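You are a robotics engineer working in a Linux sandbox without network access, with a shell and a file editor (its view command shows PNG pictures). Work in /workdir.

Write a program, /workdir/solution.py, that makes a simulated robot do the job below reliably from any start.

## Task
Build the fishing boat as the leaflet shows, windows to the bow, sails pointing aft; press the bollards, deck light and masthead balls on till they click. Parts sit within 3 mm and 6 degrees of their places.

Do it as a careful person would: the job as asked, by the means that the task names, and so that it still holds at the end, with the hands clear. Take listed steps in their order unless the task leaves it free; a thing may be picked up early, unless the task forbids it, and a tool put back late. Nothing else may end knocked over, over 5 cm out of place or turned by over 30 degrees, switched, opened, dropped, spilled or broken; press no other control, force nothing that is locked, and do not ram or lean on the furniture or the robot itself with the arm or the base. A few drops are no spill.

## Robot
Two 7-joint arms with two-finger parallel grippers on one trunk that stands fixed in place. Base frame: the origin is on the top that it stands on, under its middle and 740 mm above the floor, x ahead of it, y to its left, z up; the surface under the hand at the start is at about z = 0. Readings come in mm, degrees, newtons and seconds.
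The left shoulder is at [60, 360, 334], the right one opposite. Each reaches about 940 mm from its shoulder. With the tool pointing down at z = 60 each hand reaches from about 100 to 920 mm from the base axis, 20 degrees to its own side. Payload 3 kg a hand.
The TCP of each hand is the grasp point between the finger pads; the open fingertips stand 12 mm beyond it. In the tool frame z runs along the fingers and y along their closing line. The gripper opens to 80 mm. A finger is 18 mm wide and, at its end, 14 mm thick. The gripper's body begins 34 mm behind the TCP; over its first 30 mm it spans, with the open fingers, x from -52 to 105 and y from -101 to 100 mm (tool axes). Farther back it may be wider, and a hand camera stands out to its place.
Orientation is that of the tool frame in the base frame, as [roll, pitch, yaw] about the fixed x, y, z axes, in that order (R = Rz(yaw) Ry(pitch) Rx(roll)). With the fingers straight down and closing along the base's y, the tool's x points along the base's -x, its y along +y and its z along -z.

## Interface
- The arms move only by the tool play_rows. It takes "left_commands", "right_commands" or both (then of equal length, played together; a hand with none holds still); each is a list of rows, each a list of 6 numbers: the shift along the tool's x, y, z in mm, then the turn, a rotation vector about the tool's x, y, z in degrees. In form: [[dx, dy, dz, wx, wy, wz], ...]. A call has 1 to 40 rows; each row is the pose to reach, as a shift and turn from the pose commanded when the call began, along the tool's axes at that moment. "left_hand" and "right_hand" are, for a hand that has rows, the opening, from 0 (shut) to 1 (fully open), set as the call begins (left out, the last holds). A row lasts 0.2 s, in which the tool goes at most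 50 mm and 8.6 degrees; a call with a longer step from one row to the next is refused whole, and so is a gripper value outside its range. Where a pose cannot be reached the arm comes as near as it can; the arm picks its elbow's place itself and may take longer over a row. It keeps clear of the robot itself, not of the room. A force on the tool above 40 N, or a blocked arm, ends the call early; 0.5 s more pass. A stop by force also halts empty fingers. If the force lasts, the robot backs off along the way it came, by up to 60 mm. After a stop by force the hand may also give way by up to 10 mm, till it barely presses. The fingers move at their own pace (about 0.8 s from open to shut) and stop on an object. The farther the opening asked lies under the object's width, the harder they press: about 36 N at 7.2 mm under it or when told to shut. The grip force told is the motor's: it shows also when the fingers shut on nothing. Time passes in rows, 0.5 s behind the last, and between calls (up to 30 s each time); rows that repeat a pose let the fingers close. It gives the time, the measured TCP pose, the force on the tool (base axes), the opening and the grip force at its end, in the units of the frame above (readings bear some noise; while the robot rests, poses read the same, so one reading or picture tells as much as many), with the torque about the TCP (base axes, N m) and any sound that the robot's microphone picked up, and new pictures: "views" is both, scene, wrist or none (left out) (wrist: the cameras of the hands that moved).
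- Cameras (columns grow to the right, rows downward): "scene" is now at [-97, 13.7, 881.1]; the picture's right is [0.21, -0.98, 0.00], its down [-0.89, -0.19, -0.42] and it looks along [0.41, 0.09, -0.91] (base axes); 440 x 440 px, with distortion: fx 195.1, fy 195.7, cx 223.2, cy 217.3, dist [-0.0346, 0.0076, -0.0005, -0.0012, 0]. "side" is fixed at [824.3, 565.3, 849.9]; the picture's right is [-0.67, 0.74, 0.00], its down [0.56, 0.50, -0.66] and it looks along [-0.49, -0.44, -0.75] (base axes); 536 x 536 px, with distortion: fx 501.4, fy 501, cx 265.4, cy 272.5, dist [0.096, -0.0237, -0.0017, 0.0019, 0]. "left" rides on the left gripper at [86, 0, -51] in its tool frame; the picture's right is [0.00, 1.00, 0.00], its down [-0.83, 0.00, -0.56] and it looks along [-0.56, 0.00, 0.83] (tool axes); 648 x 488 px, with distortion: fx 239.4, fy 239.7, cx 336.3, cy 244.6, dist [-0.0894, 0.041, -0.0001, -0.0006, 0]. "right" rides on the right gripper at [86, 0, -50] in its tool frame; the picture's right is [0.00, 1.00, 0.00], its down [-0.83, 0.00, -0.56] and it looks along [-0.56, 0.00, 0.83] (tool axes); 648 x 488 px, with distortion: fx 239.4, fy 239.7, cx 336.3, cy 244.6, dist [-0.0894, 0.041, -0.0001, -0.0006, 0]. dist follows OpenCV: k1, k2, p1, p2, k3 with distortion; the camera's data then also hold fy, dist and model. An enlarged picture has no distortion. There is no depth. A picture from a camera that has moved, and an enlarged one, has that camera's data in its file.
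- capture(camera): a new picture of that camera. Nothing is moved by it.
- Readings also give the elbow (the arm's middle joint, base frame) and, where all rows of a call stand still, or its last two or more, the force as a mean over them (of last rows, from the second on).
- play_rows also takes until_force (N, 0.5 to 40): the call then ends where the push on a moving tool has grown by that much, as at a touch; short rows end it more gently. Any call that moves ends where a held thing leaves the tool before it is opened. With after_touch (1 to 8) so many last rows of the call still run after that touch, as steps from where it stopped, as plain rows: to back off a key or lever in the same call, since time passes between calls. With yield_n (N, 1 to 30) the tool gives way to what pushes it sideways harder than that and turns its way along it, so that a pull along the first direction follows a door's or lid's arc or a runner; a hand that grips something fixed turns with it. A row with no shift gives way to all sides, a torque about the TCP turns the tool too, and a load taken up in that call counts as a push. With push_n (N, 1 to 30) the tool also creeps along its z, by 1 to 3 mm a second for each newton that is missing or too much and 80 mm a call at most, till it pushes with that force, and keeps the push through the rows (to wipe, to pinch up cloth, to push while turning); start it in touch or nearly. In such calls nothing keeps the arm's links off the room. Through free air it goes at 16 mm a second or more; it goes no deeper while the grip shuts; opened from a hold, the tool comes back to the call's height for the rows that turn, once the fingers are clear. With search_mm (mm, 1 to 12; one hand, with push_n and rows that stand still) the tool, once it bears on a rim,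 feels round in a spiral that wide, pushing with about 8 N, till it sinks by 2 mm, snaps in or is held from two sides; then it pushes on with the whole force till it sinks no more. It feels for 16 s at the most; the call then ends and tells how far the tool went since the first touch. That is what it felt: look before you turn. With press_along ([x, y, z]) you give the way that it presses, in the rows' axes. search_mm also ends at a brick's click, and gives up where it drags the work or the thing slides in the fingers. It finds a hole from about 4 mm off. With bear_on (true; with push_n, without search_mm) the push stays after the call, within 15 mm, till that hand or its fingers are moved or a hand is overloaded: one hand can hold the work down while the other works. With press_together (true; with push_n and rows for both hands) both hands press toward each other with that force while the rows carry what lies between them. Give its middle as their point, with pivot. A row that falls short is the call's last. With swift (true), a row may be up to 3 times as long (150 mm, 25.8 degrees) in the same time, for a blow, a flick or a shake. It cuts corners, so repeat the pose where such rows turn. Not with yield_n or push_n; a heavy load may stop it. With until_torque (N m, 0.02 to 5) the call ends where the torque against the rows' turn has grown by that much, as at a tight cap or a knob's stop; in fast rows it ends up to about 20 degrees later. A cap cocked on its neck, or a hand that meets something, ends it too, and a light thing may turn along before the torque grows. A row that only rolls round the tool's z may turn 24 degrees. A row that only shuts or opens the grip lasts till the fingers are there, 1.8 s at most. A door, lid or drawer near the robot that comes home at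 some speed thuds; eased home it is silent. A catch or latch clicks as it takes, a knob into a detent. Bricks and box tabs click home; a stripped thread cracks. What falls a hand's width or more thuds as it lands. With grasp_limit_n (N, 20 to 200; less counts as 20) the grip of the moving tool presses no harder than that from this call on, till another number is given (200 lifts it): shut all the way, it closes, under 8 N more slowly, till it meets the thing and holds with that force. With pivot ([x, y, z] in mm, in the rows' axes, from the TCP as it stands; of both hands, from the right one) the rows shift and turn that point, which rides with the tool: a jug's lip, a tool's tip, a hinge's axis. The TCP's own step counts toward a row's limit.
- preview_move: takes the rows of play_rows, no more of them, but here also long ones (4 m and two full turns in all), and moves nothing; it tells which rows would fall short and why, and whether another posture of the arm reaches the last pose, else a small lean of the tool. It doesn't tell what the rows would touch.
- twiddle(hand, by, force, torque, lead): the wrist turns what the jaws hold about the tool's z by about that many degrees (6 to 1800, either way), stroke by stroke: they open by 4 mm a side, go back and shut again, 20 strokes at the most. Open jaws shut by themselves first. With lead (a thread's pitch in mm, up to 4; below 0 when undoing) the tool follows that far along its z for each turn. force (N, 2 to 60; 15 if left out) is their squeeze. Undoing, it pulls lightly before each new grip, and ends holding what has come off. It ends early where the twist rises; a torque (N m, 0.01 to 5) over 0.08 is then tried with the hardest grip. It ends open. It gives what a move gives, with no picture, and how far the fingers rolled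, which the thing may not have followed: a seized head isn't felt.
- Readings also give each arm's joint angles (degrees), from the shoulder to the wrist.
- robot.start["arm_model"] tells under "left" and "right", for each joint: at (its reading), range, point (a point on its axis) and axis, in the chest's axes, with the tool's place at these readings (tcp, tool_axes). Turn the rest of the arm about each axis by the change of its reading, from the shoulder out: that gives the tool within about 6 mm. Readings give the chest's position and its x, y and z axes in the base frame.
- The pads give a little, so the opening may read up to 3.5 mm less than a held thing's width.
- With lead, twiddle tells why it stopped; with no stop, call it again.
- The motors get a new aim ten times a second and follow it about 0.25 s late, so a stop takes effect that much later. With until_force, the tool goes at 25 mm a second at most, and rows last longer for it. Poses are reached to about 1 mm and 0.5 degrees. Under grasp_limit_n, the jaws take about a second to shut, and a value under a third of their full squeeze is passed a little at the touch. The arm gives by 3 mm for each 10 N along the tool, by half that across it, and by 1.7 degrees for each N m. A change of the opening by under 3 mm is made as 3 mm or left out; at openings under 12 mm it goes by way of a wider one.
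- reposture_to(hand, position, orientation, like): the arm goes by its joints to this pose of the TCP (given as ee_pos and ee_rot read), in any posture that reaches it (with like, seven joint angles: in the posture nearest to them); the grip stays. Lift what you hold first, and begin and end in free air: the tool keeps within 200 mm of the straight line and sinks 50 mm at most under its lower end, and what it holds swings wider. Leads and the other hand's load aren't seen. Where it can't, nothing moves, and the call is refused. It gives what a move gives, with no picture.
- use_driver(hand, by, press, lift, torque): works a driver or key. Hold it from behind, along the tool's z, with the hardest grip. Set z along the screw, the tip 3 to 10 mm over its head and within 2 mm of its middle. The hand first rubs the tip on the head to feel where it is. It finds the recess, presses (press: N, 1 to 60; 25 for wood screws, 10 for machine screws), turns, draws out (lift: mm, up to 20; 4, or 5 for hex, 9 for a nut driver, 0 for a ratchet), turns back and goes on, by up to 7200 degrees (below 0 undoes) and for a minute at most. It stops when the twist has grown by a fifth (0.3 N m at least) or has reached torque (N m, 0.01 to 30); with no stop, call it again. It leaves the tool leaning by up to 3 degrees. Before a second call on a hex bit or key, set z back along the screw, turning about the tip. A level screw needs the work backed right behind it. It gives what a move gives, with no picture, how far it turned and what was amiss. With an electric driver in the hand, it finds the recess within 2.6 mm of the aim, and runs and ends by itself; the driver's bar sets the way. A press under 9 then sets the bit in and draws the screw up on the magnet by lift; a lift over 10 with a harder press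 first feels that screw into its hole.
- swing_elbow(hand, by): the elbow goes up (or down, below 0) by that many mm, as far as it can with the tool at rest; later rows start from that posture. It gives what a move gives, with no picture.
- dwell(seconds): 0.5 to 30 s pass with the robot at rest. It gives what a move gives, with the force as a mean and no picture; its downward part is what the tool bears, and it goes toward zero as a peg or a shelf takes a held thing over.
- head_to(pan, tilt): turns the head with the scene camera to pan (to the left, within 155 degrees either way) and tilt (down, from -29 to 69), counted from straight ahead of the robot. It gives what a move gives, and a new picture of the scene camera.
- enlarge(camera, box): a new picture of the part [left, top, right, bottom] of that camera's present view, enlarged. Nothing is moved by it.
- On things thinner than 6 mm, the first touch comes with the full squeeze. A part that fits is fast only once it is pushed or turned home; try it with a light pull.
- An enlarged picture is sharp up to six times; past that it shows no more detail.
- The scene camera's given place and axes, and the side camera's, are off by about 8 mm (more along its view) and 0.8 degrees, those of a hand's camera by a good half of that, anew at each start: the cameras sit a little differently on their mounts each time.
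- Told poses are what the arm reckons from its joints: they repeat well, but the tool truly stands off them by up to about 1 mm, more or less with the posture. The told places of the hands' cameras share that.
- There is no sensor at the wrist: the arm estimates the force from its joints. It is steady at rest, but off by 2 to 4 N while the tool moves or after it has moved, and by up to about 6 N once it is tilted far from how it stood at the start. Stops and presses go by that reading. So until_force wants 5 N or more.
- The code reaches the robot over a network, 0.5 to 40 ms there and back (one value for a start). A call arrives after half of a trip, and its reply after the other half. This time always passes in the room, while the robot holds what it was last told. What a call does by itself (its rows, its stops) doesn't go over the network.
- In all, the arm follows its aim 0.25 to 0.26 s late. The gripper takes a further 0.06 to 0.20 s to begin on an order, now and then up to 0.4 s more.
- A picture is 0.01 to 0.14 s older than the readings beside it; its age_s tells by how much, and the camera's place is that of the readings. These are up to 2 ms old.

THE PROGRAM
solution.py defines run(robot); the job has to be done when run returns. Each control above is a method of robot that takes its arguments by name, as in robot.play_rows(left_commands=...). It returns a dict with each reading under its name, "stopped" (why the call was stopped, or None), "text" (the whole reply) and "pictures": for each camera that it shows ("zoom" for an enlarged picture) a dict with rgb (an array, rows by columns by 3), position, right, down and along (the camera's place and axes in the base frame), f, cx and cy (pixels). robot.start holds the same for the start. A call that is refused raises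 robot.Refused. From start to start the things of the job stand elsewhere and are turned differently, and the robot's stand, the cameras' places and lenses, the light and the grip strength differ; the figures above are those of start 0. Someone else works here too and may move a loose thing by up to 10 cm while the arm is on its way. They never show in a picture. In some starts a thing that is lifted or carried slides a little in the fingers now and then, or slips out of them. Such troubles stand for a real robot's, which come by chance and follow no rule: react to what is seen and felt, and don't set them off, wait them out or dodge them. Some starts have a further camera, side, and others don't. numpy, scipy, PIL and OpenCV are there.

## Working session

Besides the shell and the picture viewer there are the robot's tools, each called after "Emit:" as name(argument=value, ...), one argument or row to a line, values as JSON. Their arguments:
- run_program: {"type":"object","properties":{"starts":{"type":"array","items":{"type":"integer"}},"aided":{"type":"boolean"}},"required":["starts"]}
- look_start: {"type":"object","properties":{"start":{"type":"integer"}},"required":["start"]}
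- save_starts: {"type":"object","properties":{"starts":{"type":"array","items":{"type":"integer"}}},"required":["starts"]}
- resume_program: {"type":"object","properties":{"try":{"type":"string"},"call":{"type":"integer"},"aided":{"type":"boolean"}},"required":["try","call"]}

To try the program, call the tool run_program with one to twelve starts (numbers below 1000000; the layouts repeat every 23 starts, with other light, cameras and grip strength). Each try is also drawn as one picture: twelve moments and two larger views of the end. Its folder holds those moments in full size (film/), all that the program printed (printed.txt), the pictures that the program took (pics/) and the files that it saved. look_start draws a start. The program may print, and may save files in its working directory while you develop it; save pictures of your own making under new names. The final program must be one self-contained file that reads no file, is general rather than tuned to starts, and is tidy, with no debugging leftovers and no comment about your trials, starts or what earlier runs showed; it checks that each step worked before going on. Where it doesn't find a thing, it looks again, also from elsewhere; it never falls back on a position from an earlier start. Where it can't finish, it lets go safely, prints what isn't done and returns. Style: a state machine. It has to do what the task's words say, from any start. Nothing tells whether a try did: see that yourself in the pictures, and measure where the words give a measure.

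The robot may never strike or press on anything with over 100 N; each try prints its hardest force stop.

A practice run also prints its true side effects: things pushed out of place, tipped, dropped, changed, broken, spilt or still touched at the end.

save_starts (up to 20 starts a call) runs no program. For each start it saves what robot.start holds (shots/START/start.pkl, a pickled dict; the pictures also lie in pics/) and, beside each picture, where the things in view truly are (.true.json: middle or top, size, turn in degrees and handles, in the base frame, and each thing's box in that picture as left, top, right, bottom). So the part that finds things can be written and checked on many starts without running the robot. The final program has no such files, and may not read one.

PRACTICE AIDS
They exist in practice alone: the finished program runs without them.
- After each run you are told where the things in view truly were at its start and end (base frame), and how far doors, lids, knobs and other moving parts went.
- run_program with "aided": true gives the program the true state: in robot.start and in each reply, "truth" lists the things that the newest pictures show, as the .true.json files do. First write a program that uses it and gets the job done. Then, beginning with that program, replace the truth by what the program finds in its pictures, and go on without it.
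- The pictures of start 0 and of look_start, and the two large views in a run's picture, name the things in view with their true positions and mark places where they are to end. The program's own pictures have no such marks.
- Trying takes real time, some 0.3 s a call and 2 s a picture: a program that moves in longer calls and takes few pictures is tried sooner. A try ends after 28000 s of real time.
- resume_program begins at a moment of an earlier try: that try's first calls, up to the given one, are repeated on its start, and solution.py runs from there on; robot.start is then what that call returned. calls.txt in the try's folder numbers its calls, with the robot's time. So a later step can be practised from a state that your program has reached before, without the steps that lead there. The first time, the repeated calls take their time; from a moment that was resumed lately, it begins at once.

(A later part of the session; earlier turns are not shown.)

```bash
cd /workdir && python3 dev/ref.py 10 2 2>&1 | awk '/^dev/{exit} {print}' | sed -E 's/ head [^ ]*//; s/ dev .* got [A-Za-z0-9]*//' | awk '!s[$1 $(NF-1)]++' | cut -c1-170 | head -40
```

```text
739
013_0 279 l REF pole 15/15(4) oth 27/27(5) own 259/375 self 186/210 [52,-6,4,156,1,29,-35] [86,21,-3,130,2,29,44] [131,-172,99]
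013_0 280 l REF pole 20/20(4) oth 27/27(5) own 259/375 self 186/209 [52,-6,4,156,1,29,-35] [80,21,2,130,-2,29,-133] [131,-172,99]
013_0 281 l REF pole 32/32(4) oth 27/27(5) own 259/368 self 186/204 [52,-6,4,156,1,29,-35] [62,22,19,130,-14,30,55] [131,-172,99]
013_0 282 l REF pole 35/35(4) oth 27/27(5) own 259/364 self 186/203 [52,-6,4,156,1,29,-35] [56,23,25,129,-19,31,-122] [131,-172,99]
013_0 284 l REF pole 50/50(4) oth 27/27(5) own 313/350 self 198/198 [52,-11,4,151,1,34,-35] [32,32,48,128,-40,37,-107] [131,-172,99]
013_0 303 r REF pole 170/170(2) oth 128/132(6) own 459/459 self 198/198 [113,3,-54,102,-140,-28,48] [96,6,-35,109,-96,1,26] [306,280,466]
013_0 304 r REF pole 168/168(2) oth 126/133(6) own 459/459 self 198/198 [113,3,-54,102,-140,-28,48] [104,6,-43,109,-94,1,24] [306,281,471]
013_0 305 r REF pole 169/169(2) oth 127/128(6) own 458/458 self 199/199 [113,3,-54,102,-140,-28,48] [89,6,-27,109,-98,1,27] [307,281,455]
013_0 306 r REF pole 163/163(2) oth 124/132(6) own 459/459 self 198/198 [113,3,-54,102,-140,-28,48] [110,7,-50,109,-92,1,23] [306,283,471]
013_0 307 r REF pole 164/164(2) oth 122/122(6) own 454/454 self 199/199 [113,3,-54,102,-140,-28,48] [81,8,-20,109,-100,2,29] [309,284,432]
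013_9 221 r REF pole 215/215(2) oth 415/415(5) own 111/226 self 89/144 [46,19,-48,154,-132,-19,0] [55,18,-33,143,-88,2,-8] [469,-142,89]
013_9 273 r REF pole 44/198(6) oth 287/398(5) own 36/145 self 50/59 [81,15,-8,160,-151,-21,-178] [47,-14,-18,169,-159,22,-204] [341,-186,140]
013_9 278 r REF pole 25/65(6) oth 230/230(6) own 48/183 self 45/74 [87,5,-10,160,-160,-29,-164] [67,-6,-17,161,-116,-6,-122] [185,-48,143]
013_9 279 r REF pole 34/74(6) oth 239/239(6) own 49/185 self 45/90 [87,5,-10,160,-160,-29,-164] [65,-3,-17,159,-121,-7,-124] [204,-51,139]
013_9 280 r REF pole 67/82(6) oth 263/286(5) own 31/31 self 30/30 [87,5,-10,160,-160,-29,-164] [85,7,-10,163,-157,-25,-170] [40,-203,97]
pole
013_0 243 l ok  pole 14/132(6) oth 74/112(6) own 275/459 self 210/210 [79,18,2,142,20,32,-149] [62,7,3,122,2,54,-183] [287,-138,248]
013_0 181 r ok  pole 16/16(4) oth 37/40(5) own 316/316 self 200/200 [66,20,0,111,0,49,36] [87,21,-9,134,-28,25,105] [175,147,83]
head
013_0 69 l ok  pole 35/206(4) oth 48/332(6) own 368/382 self 216/216 [70,-6,9,136,25,49,83] [37,-2,1,129,15,61,49] [419,28,268]
013_0 67 l ok  pole 38/38(4) oth 49/49(6) own 337/369 self 217/221 [38,-12,5,142,18,49,84] [75,-6,4,136,24,49,83] [113,-129,269]
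oth
010_5 155 r ok  pole 44/44(2) oth 22/22(6) own 474/474 self 210/210 [27,24,10,84,0,78,-54] [72,56,13,48,1,74,-81] [184,425,235]
010_5 159 r ok  pole 46/199(2) oth 22/169(6) own 475/570 self 206/206 [71,56,14,49,0,74,-81] [33,19,22,54,-8,78,-51] [519,165,668]
own
013_0 300 r ok  pole 51/80(3) oth 282/286(5) own 35/86 self 51/61 [141,29,-69,159,-140,-19,71] [147,29,-87,154,-151,-29,71] [193,-159,124]
013_9 277 r ok  pole 63/68(6) oth 264/264(5) own 36/49 self 45/45 [81,15,-8,160,-151,-21,-178] [88,5,-11,160,-160,-29,-164] [42,-188,114]
self
010_5 99 r ok  pole 91/91(2) oth 366/366(2) own 199/199 self 30/30 [-30,-18,-1,145,-4,70,-9] [-54,-60,-29,169,-21,87,19] [81,-553,269]
010_5 101 r ok  pole 89/158(2) oth 364/431(2) own 199/227 self 30/121 [-55,-60,-29,169,-20,87,18] [-45,-38,-1,161,-3,75,-5] [233,-552,269]
```

```bash
cd /workdir && cp -r src bak/src_4 && python3 - <<'E'
import re
def sub(path, old, new):
    s=open(path).read(); assert s.count(old)==1,(path,old[:60],s.count(old)); open(path,'w').write(s.replace(old,new))
def between(path, a, b, new):
    s=open(path).read(); i=s.index(a); j=s.index(b,i) if b else len(s); open(path,'w').write(s[:i]+new+s[j:])

p='src/b_shapes.py'
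sub(p,'''solid models

''','''solid models

FIELD_MARGIN = 24.0     # a shape's table of distances reaches this far beyond it

''')
sub(p,'self.samples(np.linalg.norm(end - start, axis=1), step)','np.maximum(1, np.round(np.linalg.norm(end - start, axis=1) / step)).astype(int)')
between(p,'    @staticmethod\n    def samples','    def _add_solid','')
between(p,'    @functools.cached_property\n    def _tree','@dataclass\nclass Beads','''    @functools.cached_property
    def _field(self):
        """The distance to the surface, in cells, on a grid round the shape."""
        points = (self.surface(0.8 * self.grain) - self.low + FIELD_MARGIN) / self.grain
        owner = np.full(np.ceil((self.high - self.low + 2 * FIELD_MARGIN) / self.grain).astype(int) + 1, -1, np.int32)
        owner[tuple(points.round().astype(int).T)] = np.arange(len(points))
        owner = owner[tuple(ndimage.distance_transform_edt(owner < 0, return_distances=False, return_indices=True))]
        nodes = np.indices(owner.shape, sparse=True)
        return np.sqrt(sum((nodes[k] - points[owner, k]) ** 2 for k in range(3))).astype(np.float32)

    def distance(self, points):
        """From each point to the surface; beyond the grid, somewhat less."""
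        inside = np.clip(points, self.low - FIELD_MARGIN, self.high + FIELD_MARGIN)
        cells = (inside - self.low + FIELD_MARGIN) / self.grain
        within = self.grain * ndimage.map_coordinates(self._field, cells.T, order=1, mode="nearest")
        beyond = np.abs(points - inside)
        return np.sqrt(within ** 2 + np.sum(beyond * (beyond + 2 * FIELD_MARGIN), 1))


''')
sub('src/head.py','from scipy.spatial import cKDTree\n','')
sub('src/head.py','import enum\n','import contextlib\nimport enum\n')
sub('src/head.py','dataclass, field','dataclass')

p='src/e_arm.py'
between(p,'# The right arm as rods','def finger_shape','''# A sphere that rides on a link. It has to keep `room` from things, and the robot keeps it a `berth` from itself.
# `jaw` tells which way the gripper's opening moves it.
SPHERE = np.dtype([("link", int), ("at", float, 3), ("radius", float), ("room", float), ("berth", float),
                   ("jaw", float)])
# The right arm as rods of spheres: link, the rod's two ends in that link's axes, radius, room, berth.
ARM_RODS = [
    (0, (0, 0, -190), (0, 0, -120), 60, 0, 34), (0, (0, -10, -80), (0, -78, 0), 58, 0, 34),
    (1, (0, 78, 0), (0, 10, 80), 58, 0, 34), (1, (0, 0, 120), (0, 0, 190), 58, 8, 34),
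    (2, (0, 0, 215), (35, 20, 270), 58, 10, 36), (2, (82, 20, 316), (82, 62, 316), 56, 10, 36),
    (3, (0, -20, 0), (0, -62, 0), 56, 10, 36), (3, (-40, -25, 45), (-82, 0, 100), 58, 10, 36),
    (4, (0, 0, -250), (0, 10, -210), 58, 10, 36), (4, (0, 50, -185), (0, 55, -175), 45, 10, 36),
    (4, (0, 76, -150), (0, 94, -45), 34, 10, 36), (4, (0, 45, 0), (0, 82, 0), 50, 10, 36),
    (5, (0, 0, 0), (-45, 0, 0), 50, 8, 36), (5, (-88, 0, -42), (-88, 0, 25), 47, 8, 36),
    (6, (0, 0, -145), (0, 0, -130), 46, 6, 34), (6, (0, 50, -122), (0, 70, -118), 20, 4, 34),
    (6, (-12, -40, -127), (-9, -66, -123), 24, 6, 34), (6, (12, -40, -127), (9, -66, -123), 24, 6, 34),
    (6, (0, -80, -98), (0, 80, -98), 23, 3, 35), (6, (0, -81, -76), (0, 81, -76), 23, 3, 35),
    (6, (0, -82, -55), (0, 82, -55), 21, 2, 35), (6, (-10, -93, -42), (-10, 93, -42), 8, 2, 35),
    (6, (10, -93, -42), (10, 93, -42), 8, 2, 35), (6, (-42, -10, -50), (-42, 10, -50), 12, 2, 33),
    (6, (-40, 0, -60), (-40, 0, -72), 18, 2, 33), (6, (35, 0, -97), (72, 0, -70), 10, 4, 26),
    (6, (87, -4, -55), (87, 4, -55), 21, 4, 26),
]
# One finger's spheres: x, y from the pad's face, z, radius.
FINGER_SPHERES = ([(x, y, z, 3) for x in (-6, 0, 6) for y in (3, 11) for z in (-3, 3, 9)]
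                  + [(x, y, z, 6.5) for x in (-4, 4) for y, z in ((12, -9), (16, -16), (19, -23), (19, -30))])


''')
between(p,'        self.spheres = np.array([','    def links','''        self.spheres = np.array(
            [(link, centre * [1, self.side, 1], radius, room, berth, 0) for link, a, b, radius, room, berth in ARM_RODS
             for centre in np.linspace(a, b, 1 + math.ceil(math.dist(a, b) / (0.9 * radius)))]
            + [(TOOL, (x, jaw * y, z), radius, 1, 25, jaw) for jaw in (1, -1) for x, y, z, radius in FINGER_SPHERES],
            SPHERE)
        self.bulk = self.spheres[self.spheres["radius"] > 15]
        self.hand = self.spheres[self.spheres["link"] == TOOL]

    def opened(self, opening):
        """All its spheres, with the fingers that far apart."""
        spheres = self.spheres.copy()
        spheres["at"][:, 1] += spheres["jaw"] * opening / 2
        return spheres

    def hand_centres(self, poses, openings):
        """Where the hand's spheres are (n, spheres, 3) at the tool poses."""
        at = np.tile(self.hand["at"], (len(poses), 1, 1))
        at[..., 1] += np.multiply.outer(openings, self.hand["jaw"]) / 2
        return at @ poses[:, :3, :3].transpose(0, 2, 1) + poses[:, None, :3, 3]

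    def centres(self, q, spheres):
        """Where the spheres are (n, spheres, 3) in the postures q."""
        axes, origins = self.links(q)
        out = np.empty((len(axes), len(spheres), 3))
        for k in range(7):
            own = spheres["link"] == k
            out[:, own] = spheres["at"][own] @ axes[:, k].transpose(0, 2, 1) + origins[:, k, None]
        return out

''')
between(p,'    def slack(self','    def postures','''    def slack(self, q):
        """How far the posture is from a joint's end, or from where the wrist locks."""
        locked = np.hypot((np.abs(q[..., 4]) - 90) / 2, q[..., 5]) - 6
        return np.minimum(np.minimum(q - self.low, self.high - q).min(-1), locked)

''')

p='src/f_world.py'
between(p,'        self.postures, self.openings = {}, {}','        self.head = fixture','''        self.postures, self.openings = {}, {}
        self.trails = {arm: [] for arm in self.arms}     # postures that each arm has lately passed through
        self.refused = {arm: [] for arm in self.arms}    # postures that have proved to be of no use
        head = np.asarray(start["pictures"]["scene"]["position"], float)
        post = np.linspace(circle(22, 100, count=12), circle(40, head[2], head[0], head[1], count=12), 4)
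        base = [lathe([(74, 0), (70, 70), (58, 140)]), block(165, 194, 0, 20, -72), block(150, 150, 0, 85, -55)]
        self.fixtures = [*(fixture(base, frame(arm.shoulder * [1, 1, 0])) for arm in self.arms),
                         fixture([lathe([(53, 0), (53, 36), (36, 86)]), block(168, 58, 85, 103, -11), post[:3]])]
        self.columns = [(0, 0, 8, 600), *((*arm.shoulder[:2], 70, 240) for arm in self.arms)]    # x, y, radius, top
''')
between(p,'    def beads(self','def find_route','''    @contextlib.contextmanager
    def supposing(self, places):
        """For a while, has the parts stand elsewhere: places is {part: (pose, parent)}."""
        before = {part: (part.local, part.parent) for part in places}
        for part, place in places.items():
            part.put(*place)
        try:
            yield
        finally:
            for part in places:
                part.local, part.parent = before[part]

    def beads(self, arm, with_hand=True):
        """An arm as it stands, as a screen."""
        spheres = arm.spheres[(arm.spheres["jaw"] == 0) & (with_hand | (arm.spheres["link"] < TOOL - 1))]
        return Beads(arm.centres(self.postures[arm], spheres)[0], spheres["radius"]), np.eye(4)

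    def clearance(self, points, reach, skip=()):
        """The distance from each point to the nearest thing, up to the reach."""
        found = np.array(np.broadcast_to(reach, len(points)), float)
        around = (points - found[:, None]).T.copy(), (points + found[:, None]).T.copy()
        lowest, highest = around[0].min(1, initial=np.inf), around[1].max(1, initial=-np.inf)
        for thing in self.things(skip):
            pose = thing.pose
            middle, half = carry(pose, thing.shape.middle), np.abs(pose[:3, :3]) @ (thing.shape.high - thing.shape.middle)
            if np.all((lowest < middle + half) & (highest > middle - half)):
                near = np.all((around[0] < (middle + half)[:, None]) & (around[1] > (middle - half)[:, None]), 0)
                found[near] = np.minimum(found[near], thing.shape.distance(carry(inverse(pose), points[near])))
        return found

    def room(self, centres, spheres, skip=(), enough=TRAVEL_ROOM):
        """The least gap that each set of spheres has to spare, up to `enough`; below 0 it is too near to something."""
        need = spheres["radius"] + spheres["room"]
        x, y, z = np.moveaxis(centres, -1, 0)
        reach = np.tile(need + enough, len(centres))
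        free = self.clearance(centres.reshape(-1, 3), reach, skip).reshape(z.shape)
        room = np.min([free, z - self.unknown, self.table[1, 0] - x, self.table[1, 1] - y], 0) - need
        for column_x, column_y, radius, top in self.columns:
            aside = np.maximum(np.sqrt((x - column_x) ** 2 + (y - column_y) ** 2) - radius, 0)
            apart = np.sqrt(aside ** 2 + np.maximum(z - top, 0) ** 2)
            room = np.minimum(room, apart - spheres["radius"] - spheres["berth"])
        return room.min(1)

    def arm_room(self, arm, q, spheres, skip=(), idle=None):
        """The room that the spheres have in each posture, the other arm as it stands or in the posture `idle`."""
        link, radii, shy = spheres["link"], spheres["radius"], spheres["radius"] + spheres["berth"]
        centres = arm.centres(q, spheres)
        other = self.other(arm)
        beside = other.centres(self.postures[other] if idle is None else idle, other.bulk)
        big = (radii > 6) | (spheres["room"] == 0)
        room = np.minimum(self.room(centres[:, link > 1], spheres[link > 1], skip),
                          separation(centres[:, big], shy[big], beside, other.bulk["radius"] + 6))
        upper, fore, hand = link < 3, link == 4, big & (link == TOOL)
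        wrist = big & (link > 3) & ((link > 4) | (spheres["at"][:, 2] > -100))
        folds = np.min([(self.table[1, 1] - centres[:, link < 2, 1] - (radii + spheres["room"])[link < 2]).min(1),
                        separation(centres[:, wrist], shy[wrist], centres[:, upper], radii[upper] + 4),
                        separation(centres[:, hand], radii[hand], centres[:, fore], radii[fore] - 4)], 0)
        return np.where(folds < 0, np.minimum(folds, room), room)

    def untried(self, arm, q, apart):
        """Which postures lie that many degrees from all that have proved to be of no use."""
        return np.all(np.abs(q[:, None] - np.reshape(self.refused[arm], (-1, 7))).max(2) > apart, 1)


''')
between(p,'def separation','class World','''def separation(a, a_radii, b, b_radii):
    """The least gaps (n) between two sets of spheres whose centres are (n, i, 3) and (n or 1, j, 3)."""
    squares = np.sum(a ** 2, -1)[:, :, None] + np.sum(b ** 2, -1)[:, None] - 2 * a @ b.transpose(0, 2, 1)
    return (np.sqrt(np.maximum(squares, 0)) - a_radii[:, None] - b_radii).min((1, 2))


''')
sub(p,'return world.arm_room(arm, q, spheres, skip) >= needed','return (world.arm_room(arm, q, spheres, skip) >= needed) & (world.untried(arm, q, 8) | (away[:, 0] < 20))')
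sub(p,'''        found = np.concatenate([*near, np.clip(mixed, arm.low + 5, arm.high - 5)])
        return found[passable(found)]

    nodes, tried = ends, {}
''','''        found = np.concatenate([*near, np.clip(mixed, arm.low + 5, arm.high - 5)])
        return found[passable(found) & (arm.slack(found) > 2)]

    nodes, tried = np.array([*ends, *world.trails[arm]]), {}
''')

p='src/h_hand.py'
between(p,'    def spheres(self):','    def rows(','''    def spheres(self):
        """The arm with what it holds."""
        points = carry(inverse(self.grip), self.load.shape.surface(16)) if self.load else []
        held = np.array([(TOOL, point, 1, 0, 5, 0) for point in points], SPHERE)
        return np.concatenate([self.arm.opened(self.opening), held])

    def travel(self, posture):
        """Goes to a posture along a route that keeps clear of the world, and by another where the robot refuses."""
        if np.abs(posture - self.world.postures[self.arm]).max() < 5 and gap(self.pose, self.arm.tool(posture)) < 2:
            return
        for _ in range(4):
            route = find_route(self.world, self.arm, posture, self.spheres(), [self.load])
            if route is None:
                break
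            if all(self.swing(goal) for goal in route):
                return
        raise Blocked(f"no free way for the {self.name} arm")

    def swing(self, goal):
        """Goes straight in the joints, by stages; tells whether the robot took them all."""
        start = self.world.postures[self.arm]
        line = np.linspace(start, goal, 2 + int(np.abs(goal - start)[:6].max() / 12.5))[1:]
        while len(line):
            stages = dict.fromkeys(min(stage, len(line) - 1) for stage in (3, 1, 5))
            taken = next((stage for stage in stages if self.reposture(line[stage])), None)
            if taken is None:
                self.world.refused[self.arm].append(line[min(1, len(line) - 1)])
                return False
            line = line[taken + 1:]
        return True

    def reposture(self, q):
        """Goes to a posture near by; tells whether the robot took it."""
        pose, before = self.arm.tool(q), self.world.postures[self.arm]
        orientation = Rotation.from_matrix(pose[:3, :3]).as_euler("xyz", degrees=True)
        try:
            reply = self.robot.reposture_to(hand=self.name, position=pose[:3, 3].tolist(),
                                            orientation=orientation.tolist(), like=q.tolist())
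        except self.robot.Refused:
            return False
        self.world.trails[self.arm] = [*self.world.trails[self.arm][-5:], before]
        self.note(reply)
        if gap(self.pose, pose) > 8:
            self.world.refused[self.arm].append(q)
            raise Blocked(f"the {self.name} arm stopped on its way: {reply['stopped']}")
        return True

''')
between(p,'    def can_glide','    def grasp','')
E
cat > src/g_plan.py <<'E'

# ---------------------------------------------------------------- choosing hand, grip and postures

APPROACH = 75.0         # a hand comes straight down on a part from this high, and goes up again
HOVER = 25.0            # a held part waits this high over its peg
HAND_ROOM = 8.0         # what a hand likes to have round it among things
PICK_PLAY, RELEASE_PLAY = 12.0, 7.0     # how much wider than the part the fingers open
PAD_MIDDLE = frame([0, 0, 4])
TILTS = (0, *(way * tilt for tilt in (15, 28, 40, 50, 62, 75, 90, 105, 120, 135, 150) for way in (1, -1)), 180)
# A way to take a part: the tool's pose in the base frame and, once the fingers have shut, in the part's axes.
PICK = np.dtype([("cost", float), ("tool", float, (4, 4)), ("grip", float, (4, 4)), ("width", float),
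                 ("opening", float), ("group", int), ("turn", int)])


@dataclass
class Reach:
    """A tool pose that an arm can take, with the posture from which it comes straight down to it."""

    arm: Arm
    cost: float
    index: int
    pose: np.ndarray
    posture: np.ndarray


@dataclass
class Targets:
    """Poses in which a part may be let go, with their costs and the heights of the ways down to them."""

    poses: np.ndarray
    costs: np.ndarray
    heights: np.ndarray
    aside: bool = False     # they are on the table, not on the boat


@dataclass
class Transfer:
    """How to take a part from where it is to a target. `grip` is the tool's pose in the held part's axes."""

    part: Thing
    targets: Targets
    cost: float
    grip: np.ndarray
    width: float
    opening: float
    pick: Reach
    place: Reach
    idle: np.ndarray


def likenesses(kind):
    """The turns that leave a part looking the same."""
    return np.array([frame(yaw=yaw) for yaw in np.arange(0, 360, kind.period or 15)])


def aligned(kind, pose, like):
    """The pose, turned about its own z as near to `like` as leaves the part looking the same."""
    turn = inverse(pose) @ like
    yaw = math.degrees(math.atan2(turn[1, 0] - turn[0, 1], turn[0, 0] + turn[1, 1]))
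    return pose @ frame(yaw=kind.period * round(yaw / kind.period) if kind.period else yaw)


def raised(poses, heights):
    out = poses.copy()
    out[:, 2, 3] += heights
    return out


def slant(poses):
    """How far from straight down the fingers point."""
    return np.degrees(np.arccos(np.clip(-poses[..., 2, 2], -1, 1)))


def awkwardness(arm, q):
    tight = np.maximum(25 - np.minimum(q - arm.low, arm.high - q), 0)
    return (np.sum(tight ** 2, -1) / 200 + np.maximum(60 - q[..., 3], 0) / 6
            + np.abs(q[..., 2]) / 45 + np.abs(q[..., 4]) / 70 + 3 * (np.abs(q[..., 4]) > 90))


def grip_options(kind, rough):
    """Rows of (side, tilt, height, offset, roll, skew). Rough grips may be askew, or hold a mere corner."""
    sides = [side for side in range(int(kind.period) // 90 or 1) if side % 2 < len(kind.widths)]
    if not rough:
        return grid(sides, TILTS, kind.holds, kind.offsets, [0.0], [0.0])
    low, high = kind.grippable
    length = kind.length / 2 + 6
    return grid(sides, span(174, 6), np.arange(low - 4, high + 8, max(3, (high - low) / 10)),
                span(length, max(3, length / 5)), span(14, 14), span(24, 12) if kind.length else [0.0])


def pad_overlaps(kind, grips):
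    """Along how many mm of the part's height the pads bear on it; the grips' x is the way along its face."""
    heights = np.arange(*kind.grippable, 0.5)
    overlap = np.zeros(len(grips))
    for inwards in (-3, 0, 3):
        along = np.clip(grips[:, 0, 3] + inwards, -max(kind.length / 2 - 2, 0), max(kind.length / 2 - 2, 0))
        points = np.stack(np.broadcast_arrays(along[:, None], 0, heights), -1) - grips[:, None, :3, 3]
        x, _, z = np.moveaxis(points @ grips[:, :3, :3], -1, 0)
        overlap = np.maximum(overlap, 0.5 * np.sum((np.abs(x) < 8) & (z > -4.5) & (z < 10.5), 1))
    return overlap


def picks(arm, part, rough):
    """The ways in which that hand can hold the part as it lies, whatever may stand round it."""
    kind, source = part.kind, part.pose
    floor = carry(source, kind.shape.corners)[:, 2].min()
    options = grip_options(kind, rough)
    found = []
    for group, (side, tilt) in enumerate(np.unique(options[:, :2], axis=0)):
        across = frame(yaw=90 * side)
        turned = source @ likenesses(kind) @ across
        tools = turned @ tool_pose([0, 0, 0], 0, tilt)
        level = (np.abs(tools[:, 2, 1]) < 0.1) & (slant(tools) < (66 if rough else 92))
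        if not level.any():
            continue
        level &= slant(tools) < slant(tools[level]).min() + 10
        turned, steep = turned[level], slant(tools[level]).min()
        height, offset, roll, skew = options[np.all(options[:, :2] == (side, tilt), 1), 2:].T
        grips = np.tile(tool_pose([0, 0, 0], 0, tilt) @ inverse(PAD_MIDDLE), (len(height), 1, 1))
        grips[:, :3, 3] += np.c_[offset, 0 * offset, height]
        askew = np.tile(np.eye(4), (len(height), 1, 1))
        askew[:, :3, :3] = spin(np.c_[roll, 0 * roll, skew])
        askew = PAD_MIDDLE @ askew @ inverse(PAD_MIDDLE)
        width = kind.widths[int(side) % 2]
        opening = np.minimum(width + PICK_PLAY + np.hypot(roll, skew) * (0.2 + width / 90), 80)
        bottoms = arm.hand_centres(turned[0] @ grips @ askew, opening)[..., 2] - arm.hand["radius"] - arm.hand["room"]
        grips[:, :3, 3] += np.maximum(floor + 0.6 - bottoms.min(1), 0)[:, None] * turned[0, 2, :3]
        overlap = pad_overlaps(kind, grips)
        costs = (steep / 9 + abs(tilt) / 30 + 0.3 * (side % 2) + np.abs(height - kind.holds[0]) / 6
                 + np.abs(offset) / (3 + kind.length / 8) + np.maximum(9 - overlap, 0) / 1.5 + np.hypot(roll, skew) / 6)
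        alike = np.unique(np.c_[grips[:, :3, 3] / 2.5, roll, skew].round()[np.argsort(costs)], axis=0, return_index=True)
        for k in np.argsort(costs)[alike[1]]:
            if overlap[k] >= (4 if rough else 5):
                found += [(costs[k], pose @ grips[k] @ askew[k], across @ grips[k], width, opening[k],
                           1000 * group + (0 if rough else k), 10000 * turn + 100 * roll[k] + skew[k])
                          for turn, pose in enumerate(turned)]
    return np.array(found, PICK)


class Planner:
    """Finds reaches and transfers that keep clear of the world."""

    def __init__(self, world):
        self.world = world

    def rests(self, arm):
        """Postures with the hand drawn up out of the way, the best first."""
        q = np.array([(turn, lean, 0, 105, 0, 75 - lean, -45) for turn in (0, -40, 25, -80, 50)
                      for lean in (-45, -25, -5)], float)
        bulk = arm.bulk[arm.bulk["link"] > 1]
        return q[self.world.room(arm.centres(q, bulk), bulk) > TRAVEL_ROOM - 1]

    def parking(self, arm, idle):
        """What it costs to bring the other arm into the posture `idle`."""
        return np.abs(idle - self.world.postures[self.world.other(arm)]).max() / 100

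    def hand_costs(self, arm, poses, heights, openings, skip=(), enough=HAND_ROOM):
        """For each tool pose, what its lack of room costs; infinite if the hand can't come down to it."""
        heights, openings = (np.broadcast_to(value, len(poses)) for value in (heights, openings))
        costs = np.zeros(len(poses))
        for share in np.linspace(0, 1, 1 + math.ceil(heights.max(initial=0) / 15)):
            alive = np.flatnonzero(np.isfinite(costs))
            for some in np.array_split(alive, 1 + len(alive) // 1000):
                centres = arm.hand_centres(raised(poses[some], share * heights[some]), openings[some])
                room = self.world.room(centres, arm.hand, skip, enough)
                lack = 0.4 * (enough - room) if share or not heights.any() else 0
                costs[some] = np.maximum(costs[some], np.where(room >= 0, lack, np.inf))
        return costs

    def reach(self, arm, poses, costs, heights, skip=(), idle=None, near=None, limit=np.inf):
        """The cheapest of the tool poses to which the arm can come straight down from those heights."""
        heights = np.broadcast_to(heights, len(poses))
        usable = np.flatnonzero(costs < limit)
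        index, q = arm.postures(poses[usable])
        index = usable[index]
        near = self.world.postures[arm] if near is None else near
        cost = costs[index] + awkwardness(arm, q) + np.abs(q - near).max(1) / 120
        order = np.flatnonzero((cost < limit) & (arm.slack(q) > 5))
        order = order[np.argsort(cost[order])]
        order = np.r_[order[:24], order[24::1 + len(order) // 600]]
        for some in np.split(order, range(24, len(order), 150)) if len(order) else ():
            at, room = q[some], self.world.arm_room(arm, q[some], arm.bulk, skip, idle)
            for share in np.linspace(0, 1, 1 + math.ceil(heights.max() / 30))[1:]:
                some, at, room = some[room >= 0], at[room >= 0], room[room >= 0]
                if len(some):
                    ahead = arm.follow(at, raised(poses[index[some]], share * heights[index[some]]))
                    smooth = (np.abs(ahead - at).max(1) < 16) & (arm.slack(ahead) > 4)
                    at = np.where(smooth[:, None], ahead, at)
                    room = np.minimum(room, np.where(smooth, self.world.arm_room(arm, at, arm.bulk, skip, idle), -1))
            total = np.where((room >= 0) & self.world.untried(arm, at, 20), cost[some] + 0.15 * (TRAVEL_ROOM - room), np.inf)
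            if np.isfinite(total).any():
                best = total.argmin()
                return Reach(arm, total[best], index[some[best]], poses[index[some[best]]], at[best])
        return None

    def viewpoint(self, arm, point, distance, slants=(10, 25, 40), skip=(), side=None, idle=None):
        """A reach from which the hand's camera has the point in free view; `side` is the way to look from."""
        sight = CAMERA_MOUNT[:3, 3] + distance * CAMERA_MOUNT[:3, :3] @ unit([0, -0.1, 1])
        options = grid(np.array(slants, float), np.arange(0.0, 360, 20))
        poses = np.array([tool_pose(point, yaw, 28 - angle) @ frame(-sight) for angle, yaw in options])
        eyes = (poses @ CAMERA_MOUNT)[:, :3, 3]
        costs = np.abs(options[:, 0] - slants[0]) / 15 + 2.5 * self.hand_costs(arm, poses, 0, 80, enough=TRAVEL_ROOM)
        if side is not None:
            costs += 4 * (1 - unit((eyes - point)[:, :2]) @ unit(side))
        screens = self.world.screens(skip)
        costs += [10 * screened(eye, np.array([point], float), screens, 6)[0] for eye in eyes]
        return self.reach(arm, poses, costs, 0, idle=idle)

    def prod(self, arm, part, idle):
        """A reach that puts the shut fingertips on top of a part."""
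        top = carry(part.pose, part.shape.high * UP) + 3 * UP
        options = grid([0.0, 10.0, -10.0], np.arange(0.0, 360, 15))
        poses = np.array([tool_pose(top, yaw, tilt) @ frame([0, 0, -FINGERTIP]) for tilt, yaw in options])
        costs = np.abs(options[:, 0]) / 4 + self.hand_costs(arm, poses, APPROACH, 0, [part])
        return self.reach(arm, poses, costs, APPROACH, [part], idle)

    def seats(self, step):
        """The targets on the boat for a step."""
        turns_ = likenesses(step.kind)
        early = np.repeat(np.array(step.early, float), len(turns_))
        poses = np.tile(self.world.hull.pose @ frame(step.seat) @ turns_, (len(step.early), 1, 1))
        return Targets(raised(poses, early), early / 12, np.maximum(step.slide + HOVER - early, 50))

    def free_spots(self, part, bare):
        """The targets on the table, out of the bare points, that leave the most room to take the part again."""
        world = self.world
        bare = bare[world.on_table(bare, 90) & (bare[:, 0] > 120)]
        away = np.linalg.norm(bare[:, :2] - part.pose[:2, 3], axis=1)
        low = world.clearance(bare + 10 * UP, part.shape.radius + 50, [part]) - part.shape.radius
        worth = low + 0.5 * world.clearance(bare + 100 * UP, 150, [part]) - away / 30
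        for arm in world.arms:
            worth -= np.maximum(np.abs(np.linalg.norm((bare - arm.shoulder)[:, :2], axis=1) - 500) - 200, 0) / 8
        worth[(low < 12) | (away < 30)] = -np.inf
        rests = [rest @ turn for rest, _ in part.kind.rests if lean_of(rest) < 135
                 for turn in (np.eye(4), frame(yaw=180))[:1 + (lean_of(rest) > 45 and part.kind.period < 360)]]
        poses, costs, most = [], [], worth.max(initial=-np.inf)
        while np.isfinite(worth).any() and len(costs) < 5 * 12 * len(rests):
            spot = bare[worth.argmax()]
            for rest, yaw in itertools.product(rests, range(0, 360, 30)):
                poses.append(frame(spot, yaw) @ rest)
                costs.append((most - worth.max()) / 5 + lean_of(rest) / 8)
            worth[np.linalg.norm(bare - spot, axis=1) < 110] = -np.inf
        return Targets(np.reshape(poses, (-1, 4, 4)), np.array(costs), np.full(len(costs), APPROACH), aside=True)

    def place_costs(self, arm, part, grip, width, targets):
        """What each target costs with the part in that grip, as far as the hand alone is concerned."""
        poses = targets.poses @ grip
        costs = np.where((slant(poses) > 95) | (np.abs(poses[:, 2, 1]) > 0.3), np.inf, targets.costs)
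        some = np.isfinite(costs)
        costs[some] += self.hand_costs(arm, poses[some], targets.heights[some], width + RELEASE_PLAY, [part])
        return costs

    def placing(self, arm, part, grip, width, targets, idle=None, near=None, limit=np.inf):
        """The best reach that puts the gripped part on one of the targets."""
        costs = self.place_costs(arm, part, grip, width, targets)
        return self.reach(arm, targets.poses @ grip, costs, targets.heights, [part], idle, near, limit)

    def free_picks(self, part, rough):
        """The picks that a hand has room for, in groups, the cheapest first: (arm, picks)."""
        groups = []
        for arm in self.world.arms:
            found = picks(arm, part, rough)
            found["cost"] += self.hand_costs(arm, found["tool"], APPROACH, found["opening"])
            found = found[np.argsort(found["cost"])[:np.isfinite(found["cost"]).sum()]]
            found = found[np.sort(np.unique(found[["group", "turn"]], return_index=True)[1])]
            groups += [(arm, found[found["group"] == group]) for group in np.unique(found["group"])]
        return sorted(groups, key=lambda group: group[1]["cost"][0])

    def transfer(self, part, targets, groups=None):
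        """The cheapest way to bring the part to one of the targets, or None."""
        best = None
        groups = self.free_picks(part, False) if groups is None else groups
        rests = {arm: self.rests(self.world.other(arm))[::3] for arm in self.world.arms}
        for choice, (arm, group) in itertools.product(range(4), groups):
            if choice >= len(rests[arm]) or (choice and best and best.cost < 16):
                continue
            idle = rests[arm][choice]
            base = 2 * choice + self.parking(arm, idle)
            spare = (best.cost if best else np.inf) - base
            if spare < group["cost"][0] + 2:
                continue
            pick = self.reach(arm, group["tool"], group["cost"], APPROACH, [part], idle, limit=spare - 1)
            if pick:
                grip, width, opening = (group[pick.index][name] for name in ("grip", "width", "opening"))
                place = self.placing(arm, part, grip, width, targets, idle, pick.posture, spare - pick.cost)
                if place and pick.cost + place.cost < spare:
                    best = Transfer(part, targets, base + pick.cost + place.cost, grip, width, opening, pick, place, idle)
        return best

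    def ahead(self, todo, step):
        """The world as it will be when that step's turn has come."""
        hull = self.world.hull
        return self.world.supposing({self.world.parts[earlier]: (hull.pose @ frame(earlier.seat), hull)
                                     for earlier in todo[:todo.index(step)]})

    def staging(self, todo, step, bare):
        """A transfer that sets a step's part down where it can be taken to its seat when its turn comes."""
        part = self.world.parts[step]
        groups, targets = self.free_picks(part, True), self.free_spots(part, bare)
        for _ in range(8):
            transfer = self.transfer(part, targets, groups)
            if transfer is None:
                return None
            rest = targets.poses[transfer.place.index]
            with self.ahead(todo, step), self.world.supposing({part: (rest, None)}):
                if self.transfer(part, self.seats(step)):
                    return transfer
            near = np.linalg.norm(targets.poses[:, :3, 3] - rest[:3, 3], axis=1) < 60
            alike = np.abs(targets.poses[:, :3, :3] - rest[:3, :3])[..., 2 * (not part.kind.period)].max(1) < 0.7
            targets.costs[near] += np.where(alike[near], np.inf, 2)
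        return None

    def boxed_in(self, todo, step, bare):
        """Whether a step's part will be out of the hands' reach by the time that its turn comes."""
        part = self.world.parts[step]
        with self.ahead(todo, step):
            return not (self.transfer(part, self.seats(step))
                        or self.transfer(part, self.free_spots(part, bare), self.free_picks(part, True)))
E
python3 - <<'E'
p='/workdir/src/d_kit.py'; s=open(p).read()
s=s.replace('''    @functools.cached_property
    def rests(self):''','''    @property
    def length(self):
        """How long its flat sides are; 0 if it is gripped by something round."""
        return float(np.min(2 * self.shape.high[:2]) if len(self.widths) > 1 else 2 * self.shape.high[0]) * (len(self.offsets) > 1)

    @functools.cached_property
    def rests(self):''')
open(p,'w').write(s)
E
grep -n "spheres\|hand_room\|\.room(\|refuse\|PICK_PLAY\|APPROACH\|lift" src/i_scout.py src/j_builder.py src/h_hand.py | cut -c1-150
```

```text
src/j_builder.py:15:    APPROACH = enum.auto()
src/j_builder.py:68:            if self.world.arm_room(hand.arm, rest, hand.arm.spheres, [hand.load])[0] > 0:
src/j_builder.py:78:            self.planner.refuse(reach)
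src/j_builder.py:169:                return State.APPROACH
src/j_builder.py:186:        cost = self.planner.hand_costs(hand.arm, tool, [-APPROACH * tool[:, :3, 2]], transfer.width + PICK_PLAY, [part])
src/j_builder.py:194:        """Goes round the part in two stages, measuring it at each, then grips and lifts it."""
src/j_builder.py:196:        pose, lift, seated = part.pose, self.planner.lift(part), part.parent is not None
src/j_builder.py:200:            if not hand.glide(goal, 12 if back else 5, transfer.width + PICK_PLAY, **guard):
src/j_builder.py:201:                self.planner.refuse(transfer.pick)
src/j_builder.py:208:            hand.release(transfer.width + PICK_PLAY)
src/j_builder.py:211:        if not hand.glide(shifted(hand.pose, lift * UP), 10, **({"until_force": 12} if seated else {})):
src/j_builder.py:262:        hand.way_out = hand.pose @ frame([0, 0, -APPROACH])
src/j_builder.py:300:        hand.way_out = hand.pose @ frame([0, 0, -APPROACH])
src/h_hand.py:12:    """A move could not be planned, was refused, or did not arrive."""
src/h_hand.py:65:    def spheres(self):
src/h_hand.py:72:        """Goes to a posture along a route that keeps clear of the world, and by another where the robot refuses."""
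src/h_hand.py:76:            route = find_route(self.world, self.arm, posture, self.spheres(), [self.load])
src/h_hand.py:91:                self.world.refused[self.arm].append(line[min(1, len(line) - 1)])
src/h_hand.py:108:            self.world.refused[self.arm].append(q)
```

```bash
cd /workdir && cat > dev/ed.py <<'E'
def sub(path, old, new):
    path='/workdir/src/'+path
    s=open(path).read(); assert s.count(old)==1,(path,old[:60],s.count(old)); open(path,'w').write(s.replace(old,new))
def between(path, a, b, new):
    path='/workdir/src/'+path
    s=open(path).read(); i=s.index(a); j=s.index(b,i) if b else len(s); open(path,'w').write(s[:i]+new+s[j:])
E
python3 - <<'E'
import sys; sys.path.insert(0,'dev'); from ed import *
p='d_kit.py'
between(p,'    @property\n    def length','    @functools.cached_property\n    def rests','')
sub(p,'''    widths: tuple = ()              # between the fingers when they close along its y and, if they can, its x
''','''    widths: tuple = ()              # between the fingers along its y and its x; just one if they grip it by a round
''')
sub(p,'''    offsets: tuple = (0,)           # how far from its middle it may be gripped
''','')
sub(p,'(0, 24), (0, 6, -6))','(0, 24))')
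sub(p,'(54,), (20, 25), (0, 26), (8, -8, 0, 16, -16))','(54, 90), (20, 25), (0, 26))')
sub(p,'(0, 32), (0, 8, -8))','(0, 32))')
sub(p,'(0, 8), (0, 8, -8))','(0, 8))')
sub(p,'''[circle(5.15, 22)]), ("moss", "wood", "black"), widths=(22,), holds=(13, 16), grippable=(0, 22), reversible=True)''','''[circle(5.15, 22)]), ("moss", "wood", "black"),
             widths=(22,), holds=(13, 16), grippable=(0, 22), reversible=True)''')
p='g_plan.py'
between(p,'def grip_options','class Planner','''def pad_overlaps(kind, grips, length):
    """Along how many mm of a part's height the pads bear on its side, which runs that far along x."""
    heights, reach = np.arange(*kind.grippable, 0.5), max(length / 2 - 2, 0)
    overlaps = []
    for inwards in (-3, 0, 3):
        along = np.clip(grips[:, 0, 3:] + inwards, -reach, reach)
        points = np.stack(np.broadcast_arrays(along, 0, heights), -1) - grips[:, None, :3, 3]
        x, _, z = np.moveaxis(points @ grips[:, :3, :3], -1, 0)
        overlaps.append(0.5 * np.sum((np.abs(x) < 8) & (z > -4.5) & (z < 10.5), 1))
    return np.max(overlaps, 0)


def side_picks(arm, part, side, tilt, rough):
    """The picks across one side of a part with one tilt. Rough ones may be askew, or hold a mere corner."""
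    kind, across, upright = part.kind, frame(yaw=90 * side), tool_pose([0, 0, 0], 0, tilt)
    width, length = (*kind.widths, 0)[:2][::-1 if side % 2 else 1]
    turned = part.pose @ likenesses(kind) @ across
    slants = np.where(np.abs(turned[:, 2, 1]) < 0.1, slant(turned @ upright), np.inf)
    if slants.min() > (66 if rough else 92) or not 0 < width < 80 - PICK_PLAY:
        return []
    turned = turned[slants < slants.min() + 10]
    low, high = kind.grippable
    height, offset, roll, skew = (
        grid(np.arange(low - 4, high + 8, max(3, high / 10)), span(length / 2 + 6, 3 + length / 12), span(14, 14),
             span(min(length, 24), 12)) if rough else grid(kind.holds, span(0.3 * length, 8), [0], [0])).T
    grips = np.tile(upright @ inverse(PAD_MIDDLE), (len(height), 1, 1))
    grips[:, :3, 3] += np.c_[offset, 0 * offset, height]
    askew = np.tile(np.eye(4), (len(height), 1, 1))
    askew[:, :3, :3] = spin(np.c_[roll, 0 * roll, skew])
    askew = PAD_MIDDLE @ askew @ inverse(PAD_MIDDLE)
    opening = np.minimum(width + PICK_PLAY + np.hypot(roll, skew) * (0.2 + width / 90), 80)
    bottoms = arm.hand_centres(turned[0] @ grips @ askew, opening)[..., 2] - arm.hand["radius"] - arm.hand["room"]
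    floor = carry(part.pose, kind.shape.corners)[:, 2].min()
    grips[:, :3, 3] += np.maximum(floor + 0.6 - bottoms.min(1), 0)[:, None] * turned[0, 2, :3]
    overlap = pad_overlaps(kind, grips, length)
    costs = (slants.min() / 9 + abs(tilt) / 30 + 0.3 * (side % 2) + np.abs(height - kind.holds[0]) / 7
             + np.abs(offset) / (3 + length / 6) + np.maximum(9 - overlap, 0) / 1.5 + np.hypot(roll, skew) / 5)
    order = np.argsort(costs)
    order = order[np.unique(np.c_[grips[:, :3, 3] / 2.5, roll, skew][order].round(), axis=0, return_index=True)[1]]
    return [(costs[k], pose @ grips[k] @ askew[k], across @ grips[k], width, opening[k])
            for k in order[overlap[order] >= (4 if rough else 5)] for pose in turned]


''')
sub(p,'''PICK = np.dtype([("cost", float), ("tool", float, (4, 4)), ("grip", float, (4, 4)), ("width", float),
                 ("opening", float), ("group", int), ("turn", int)])''','''PICK = np.dtype([("cost", float), ("tool", float, (4, 4)), ("grip", float, (4, 4)), ("width", float),
                 ("opening", float)])''')
between(p,'    def free_picks','    def transfer','''    def free_picks(self, part, rough):
        """The picks that a hand has room for, as (arm, picks) with like grips together, the cheapest first."""
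        groups = []
        for arm, side, tilt in itertools.product(self.world.arms, range(int(part.kind.period) // 90 or 1),
                                                 span(174, 6) if rough else TILTS):
            found = np.array(side_picks(arm, part, side, tilt, rough), PICK)
            found["cost"] += self.hand_costs(arm, found["tool"], APPROACH, found["opening"])
            found = found[np.argsort(found["cost"])[:np.isfinite(found["cost"]).sum()]]
            if not rough:
                groups += [(arm, found[np.all(found["grip"] == grip, (1, 2))]) for grip in np.unique(found["grip"], axis=0)]
            elif len(found):
                first = np.unique(found["tool"][:, :3, :3].round(2), axis=0, return_index=True)[1]
                groups.append((arm, found[np.sort(first)]))
        return sorted(groups, key=lambda group: group[1]["cost"][0])

''')
E
cat > dev/p2.py <<'E'
import sys; A=sys.argv[1:]; sys.argv=['x']; exec(open('/workdir/dev/replay.py').read().split("if __name__")[0])
import io
LOG=io.StringIO()
class R: n=0
REC=R
def load(n):
    d=json.loads(open(rundir(n)+'/snaps.jsonl').readline())
    b=Builder(Fake(n)); restore(b.world,d); W=b.world
    if int(n.split('_')[0])<13: W.table[:,1]=W.table[:,1]
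    for h in b.hands.values(): W.postures[h.arm]=np.array(d['hands'][h.name]['q']); W.openings[h.arm]=80
    b.scout.bare[:]=True
    return b
def routes(b,T):
    W=b.world; part=T.part
    h=b.hands[T.pick.arm]; o=W.other(h.arm)
    r0=find_route(W,o,T.idle,b.hands[o].spheres()); W.postures[o]=T.idle
    W.openings[h.arm]=T.opening
    r1=find_route(W,h.arm,T.pick.posture,h.spheres())
    W.postures[h.arm]=T.pick.posture; h.load=part; h.grip=T.grip; part.parent=None; h.stand(shifted(T.pick.pose,APPROACH*UP)); W.openings[h.arm]=T.width
    r2=find_route(W,h.arm,T.place.posture,h.spheres(),[part]); h.load=None
    W.postures[h.arm]=T.place.posture
    return ' '.join('NOROUTE' if x is None else str(len(x)) for x in (r0,r1,r2))
def offline(n,only=None):
    b=load(n); W=b.world; tries=0; t00=time.time()
    if only: b.cramped=[]
    while b.todo:
        t0=time.time(); T=None
        if not only or only in b.step.name:
            T=b.next_transfer()
            dt=time.time()-t0; t0=time.time()
            msg=routes(b,T)+' %.1fs'%(time.time()-t0) if T else ''
            if VERB or not T or T.targets.aside or 'NOR' in msg or T.cost>19 or dt>25: _print(n,b.step.name[:14].ljust(14),tr(T) if VERB else tr(T).split(' q ')[0],'%.1fs'%dt,msg,flush=True)
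        if T and T.targets.aside and tries<6: T.part.put(T.targets.poses[T.place.index]); tries+=1; continue
        tries=0; W.parts[b.step].put(W.hull.pose@frame(b.step.seat),W.hull); b.todo.pop(0)
    _print(n,'total %.0fs'%(time.time()-t00),flush=True)
VERB=0
if __name__=='__main__':
    only=None
    for a in A:
        if a=='v': VERB=1
        elif a[0].isalpha(): only=a
        else: offline(a,only)
E
python3 - <<'E'
import sys; sys.path.insert(0,'dev'); from ed import *
p='j_builder.py'
between(p,'    def ways_on','    def plan(self)','''    def next_transfer(self):
        """What brings the job on: saving a part from being boxed in, the step itself, or making the step possible."""
        planner, part, bare = self.planner, self.world.parts[self.step], self.scout.cells[self.scout.bare]
        if self.cramped is None:
            self.cramped = [step for step in self.todo[1:] if planner.boxed_in(self.todo, step, bare)]
        for step in self.cramped:
            transfer = step in self.todo and planner.staging(self.todo, step, bare)
            if transfer:
                self.cramped.remove(step)
                return transfer
        transfer = planner.transfer(part, planner.seats(self.step))
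        for step in sorted(self.todo, key=lambda step: gap(self.world.parts[step].pose, part.pose)):
            if not transfer and not step.racked and gap(self.world.parts[step].pose, part.pose) < 150:
                transfer = planner.staging(self.todo, step, bare)
        return transfer

''')
sub(p,"        self.mishaps = 0            # in the present step\n","        self.cramped = None         # the steps whose parts have to be set aside ahead of their turn\n        self.mishaps = 0            # in the present step\n")
s=open('dev/tail.py').read()
s=s.replace("w{r.width} grip","w{r.width:.0f}/{r.opening:.0f} grip")
open('dev/tail.py','w').write(s)
E
time python3 dev/p2.py v 13_1 2>&1 | cut -c1-200 | tail -22
```

```text
13_1 winch drum     right cost 3.4 (pick 2.8 place 0.6) w22/34 grip [ 0.  0. 17.] tilt 0 slant 0/0 q [ 22.  -0.   2. 166.   0.  14.  54.] -> [ 63.  29.   1. 109.  -1.  41.  -9.] z 79 idle 0 11.8s 1 1 
13_1 port bollard   right cost 3.0 (pick 1.7 place 1.3) w15/27 grip [ 0.  0. 17.] tilt 0 slant 0/0 q [ 69.  -0.   0. 166.   0.  14.  39.] -> [ 43.  -7.   4. 164.   1.  23.  17.] z 79 idle 0 0.1s 1 2 1
13_1 starboard boll right cost 4.0 (pick 3.2 place 0.7) w15/27 grip [ 0.  0. 17.] tilt 0 slant 0/0 q [  52.   33.    0.  110.   -0.   37. -113.] -> [ 40.  -2.   2. 157.   0.  24. -78.] z 79 idle 0 0.2
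13_1 orange fish lo right cost 7.6 (pick 5.9 place 1.7) w44/56 grip [ 1.   0.  25.9] tilt 15 slant 15/15 q [ 45.  29.  -0. 113. -18.  47. -47.] -> [ 63.  23.  -1. 116.  -8.  55. -22.] z 88 idle 0 0.8s
13_1 teal fish load right cost 4.9 (pick 1.7 place 3.2) w44/56 grip [ 0.  0. 26.] tilt 0 slant 0/0 q [ 13.   4.  -3. 156.   1.  19. -59.] -> [ 54.  13.   4. 134.  -2.  33. -30.] z 88 idle 0 0.6s 1 1 2
13_1 deckhouse      left cost 16.9 (pick 12.9 place 3.2) w54/66 grip [-7.   0.  28.9] tilt 15 slant 15/15 q [   8.   60.   75.  135.  -93.   52. -114.] -> [ 57.   1.  -2. 138. -11.  53. -28.] z 91 idl
13_1 smokestack     right cost 2.9 (pick 2.0 place 0.2) w25/37 grip [ 0.  0. 38.] tilt 0 slant 0/0 q [  36.   14.    3.  139.   -2.   28. -154.] -> [  53.   -5.   -2.  150.   -0.   35. -173.] z 126 id
13_1 wheelhouse     right cost 11.2 (pick 10.2 place 1.0) w46/58 grip [ 2.6  0.  25.1] tilt 40 slant 40/40 q [  2.  -6.  -9. 169.  14.  56.   8.] -> [ 62.  19.   0. 115. -17.  83. -19.] z 113 idle 0 1
13_1 cabin roof     right cost 11.4 (pick 10.5 place 1.0) w46/58 grip [ 0.  25.9 15.4] tilt 28 slant 28/28 q [ 66.  15.   6. 141.  48.  37.  44.] -> [ 45.  12.   1. 125.  22.  65.  33.] z 135 idle 0 0
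13_1 deck light     right cost 8.0 (pick 6.3 place 1.7) w16/28 grip [ 6.8  0.  14. ] tilt 75 slant 15/75 q [ -40.   15.   54.  154.   10.   19. -102.] -> [ 39.  35.  -2. 102.  39. 110.  26.] z 142 idl
13_1 red side lamp  left cost 6.6 (pick 4.5 place 1.3) w13/25 grip [-1.  -0.  14.8] tilt 15 slant 15/15 q [  -2.   14.    2.  140.   11.   39. -159.] -> [  69.   -4.  -20.  145.   13.   50. -140.] z 1
13_1 green side lam left cost 2.9 (pick 1.8 place 1.1) w13/25 grip [ 0.   0.  14.5] tilt 0 slant 0/0 q [  -2.   16.   -7.  140.    5.   24. -103.] -> [  17.   -5.   32.  147.    5.   37. -135.] z 142 
13_1 fore mast      left cost 4.3 (pick 2.2 place 2.1) w10/22 grip [  0.   0. 116.] tilt 0 slant 0/0 q [  -3.  -18.    5.  159.    3.   38. -134.] -> [  34.  -30.    1.  165.    0.   45. -101.] z 178 
13_1 aft mast       left cost 2.7 (pick 2.1 place 0.6) w10/22 grip [  0.   0. 116.] tilt 0 slant 0/0 q [ -8. -14. -13. 155.  -5.  38. -46.] -> [ 60.  -0.  -2. 134.  -0.  46. -93.] z 178 idle 0 0.3s 1 
13_1 mast collar    left cost 12.4 (pick 3.4 place 9.0) w19/31 grip [ 1.   0.  14.8] tilt 15 slant 15/15 q [ 18.  13.  -2. 141.  -5.  40. -10.] -> [ 35. -22.  -0. 154.   1.  63.   3.] z 175 idle 0 0.6
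13_1 orange sail    right cost 6.7 (pick 2.0 place 4.2) w16/28 grip [ 0.  0. 86.] tilt 0 slant 0/0 q [ 69.  51.  -3.  65.   3.  65. -25.] -> [  11.   15.   56.  109.  -14.   62. -197.] z 187 idle 0 0.
13_1 white sail     left cost 11.5 (pick 5.4 place 4.5) w16/28 grip [ 0.  0. 70.] tilt 0 slant 0/0 q [ 104.   43. -109.  166.   59.   49.   32.] -> [ 60.  -5.  -2. 130.  -0.  55. -33.] z 177 idle 0 0.
13_1 fore masthead  left cost 5.1 (pick 3.2 place 1.9) w15/27 grip [ 0.  0. 14.] tilt 0 slant 0/0 q [ 34.  15. -12. 143.   8.  23.  15.] -> [ 34. -34.   1. 163.   0.  51.  19.] z 206 idle 0 0.2s 1 1 2
13_1 aft masthead b left cost 5.0 (pick 4.3 place 0.6) w15/27 grip [ 0.  0. 14.] tilt 0 slant 0/0 q [ -0.   2.  12. 164.  -1.  14. -76.] -> [ 62.  -2.  -4. 133.  -0.  49. -93.] z 206 idle 0 0.1s 1 2 2
13_1 total 27s
real	0m28.112s
user	0m27.997s
sys	0m0.197s
```

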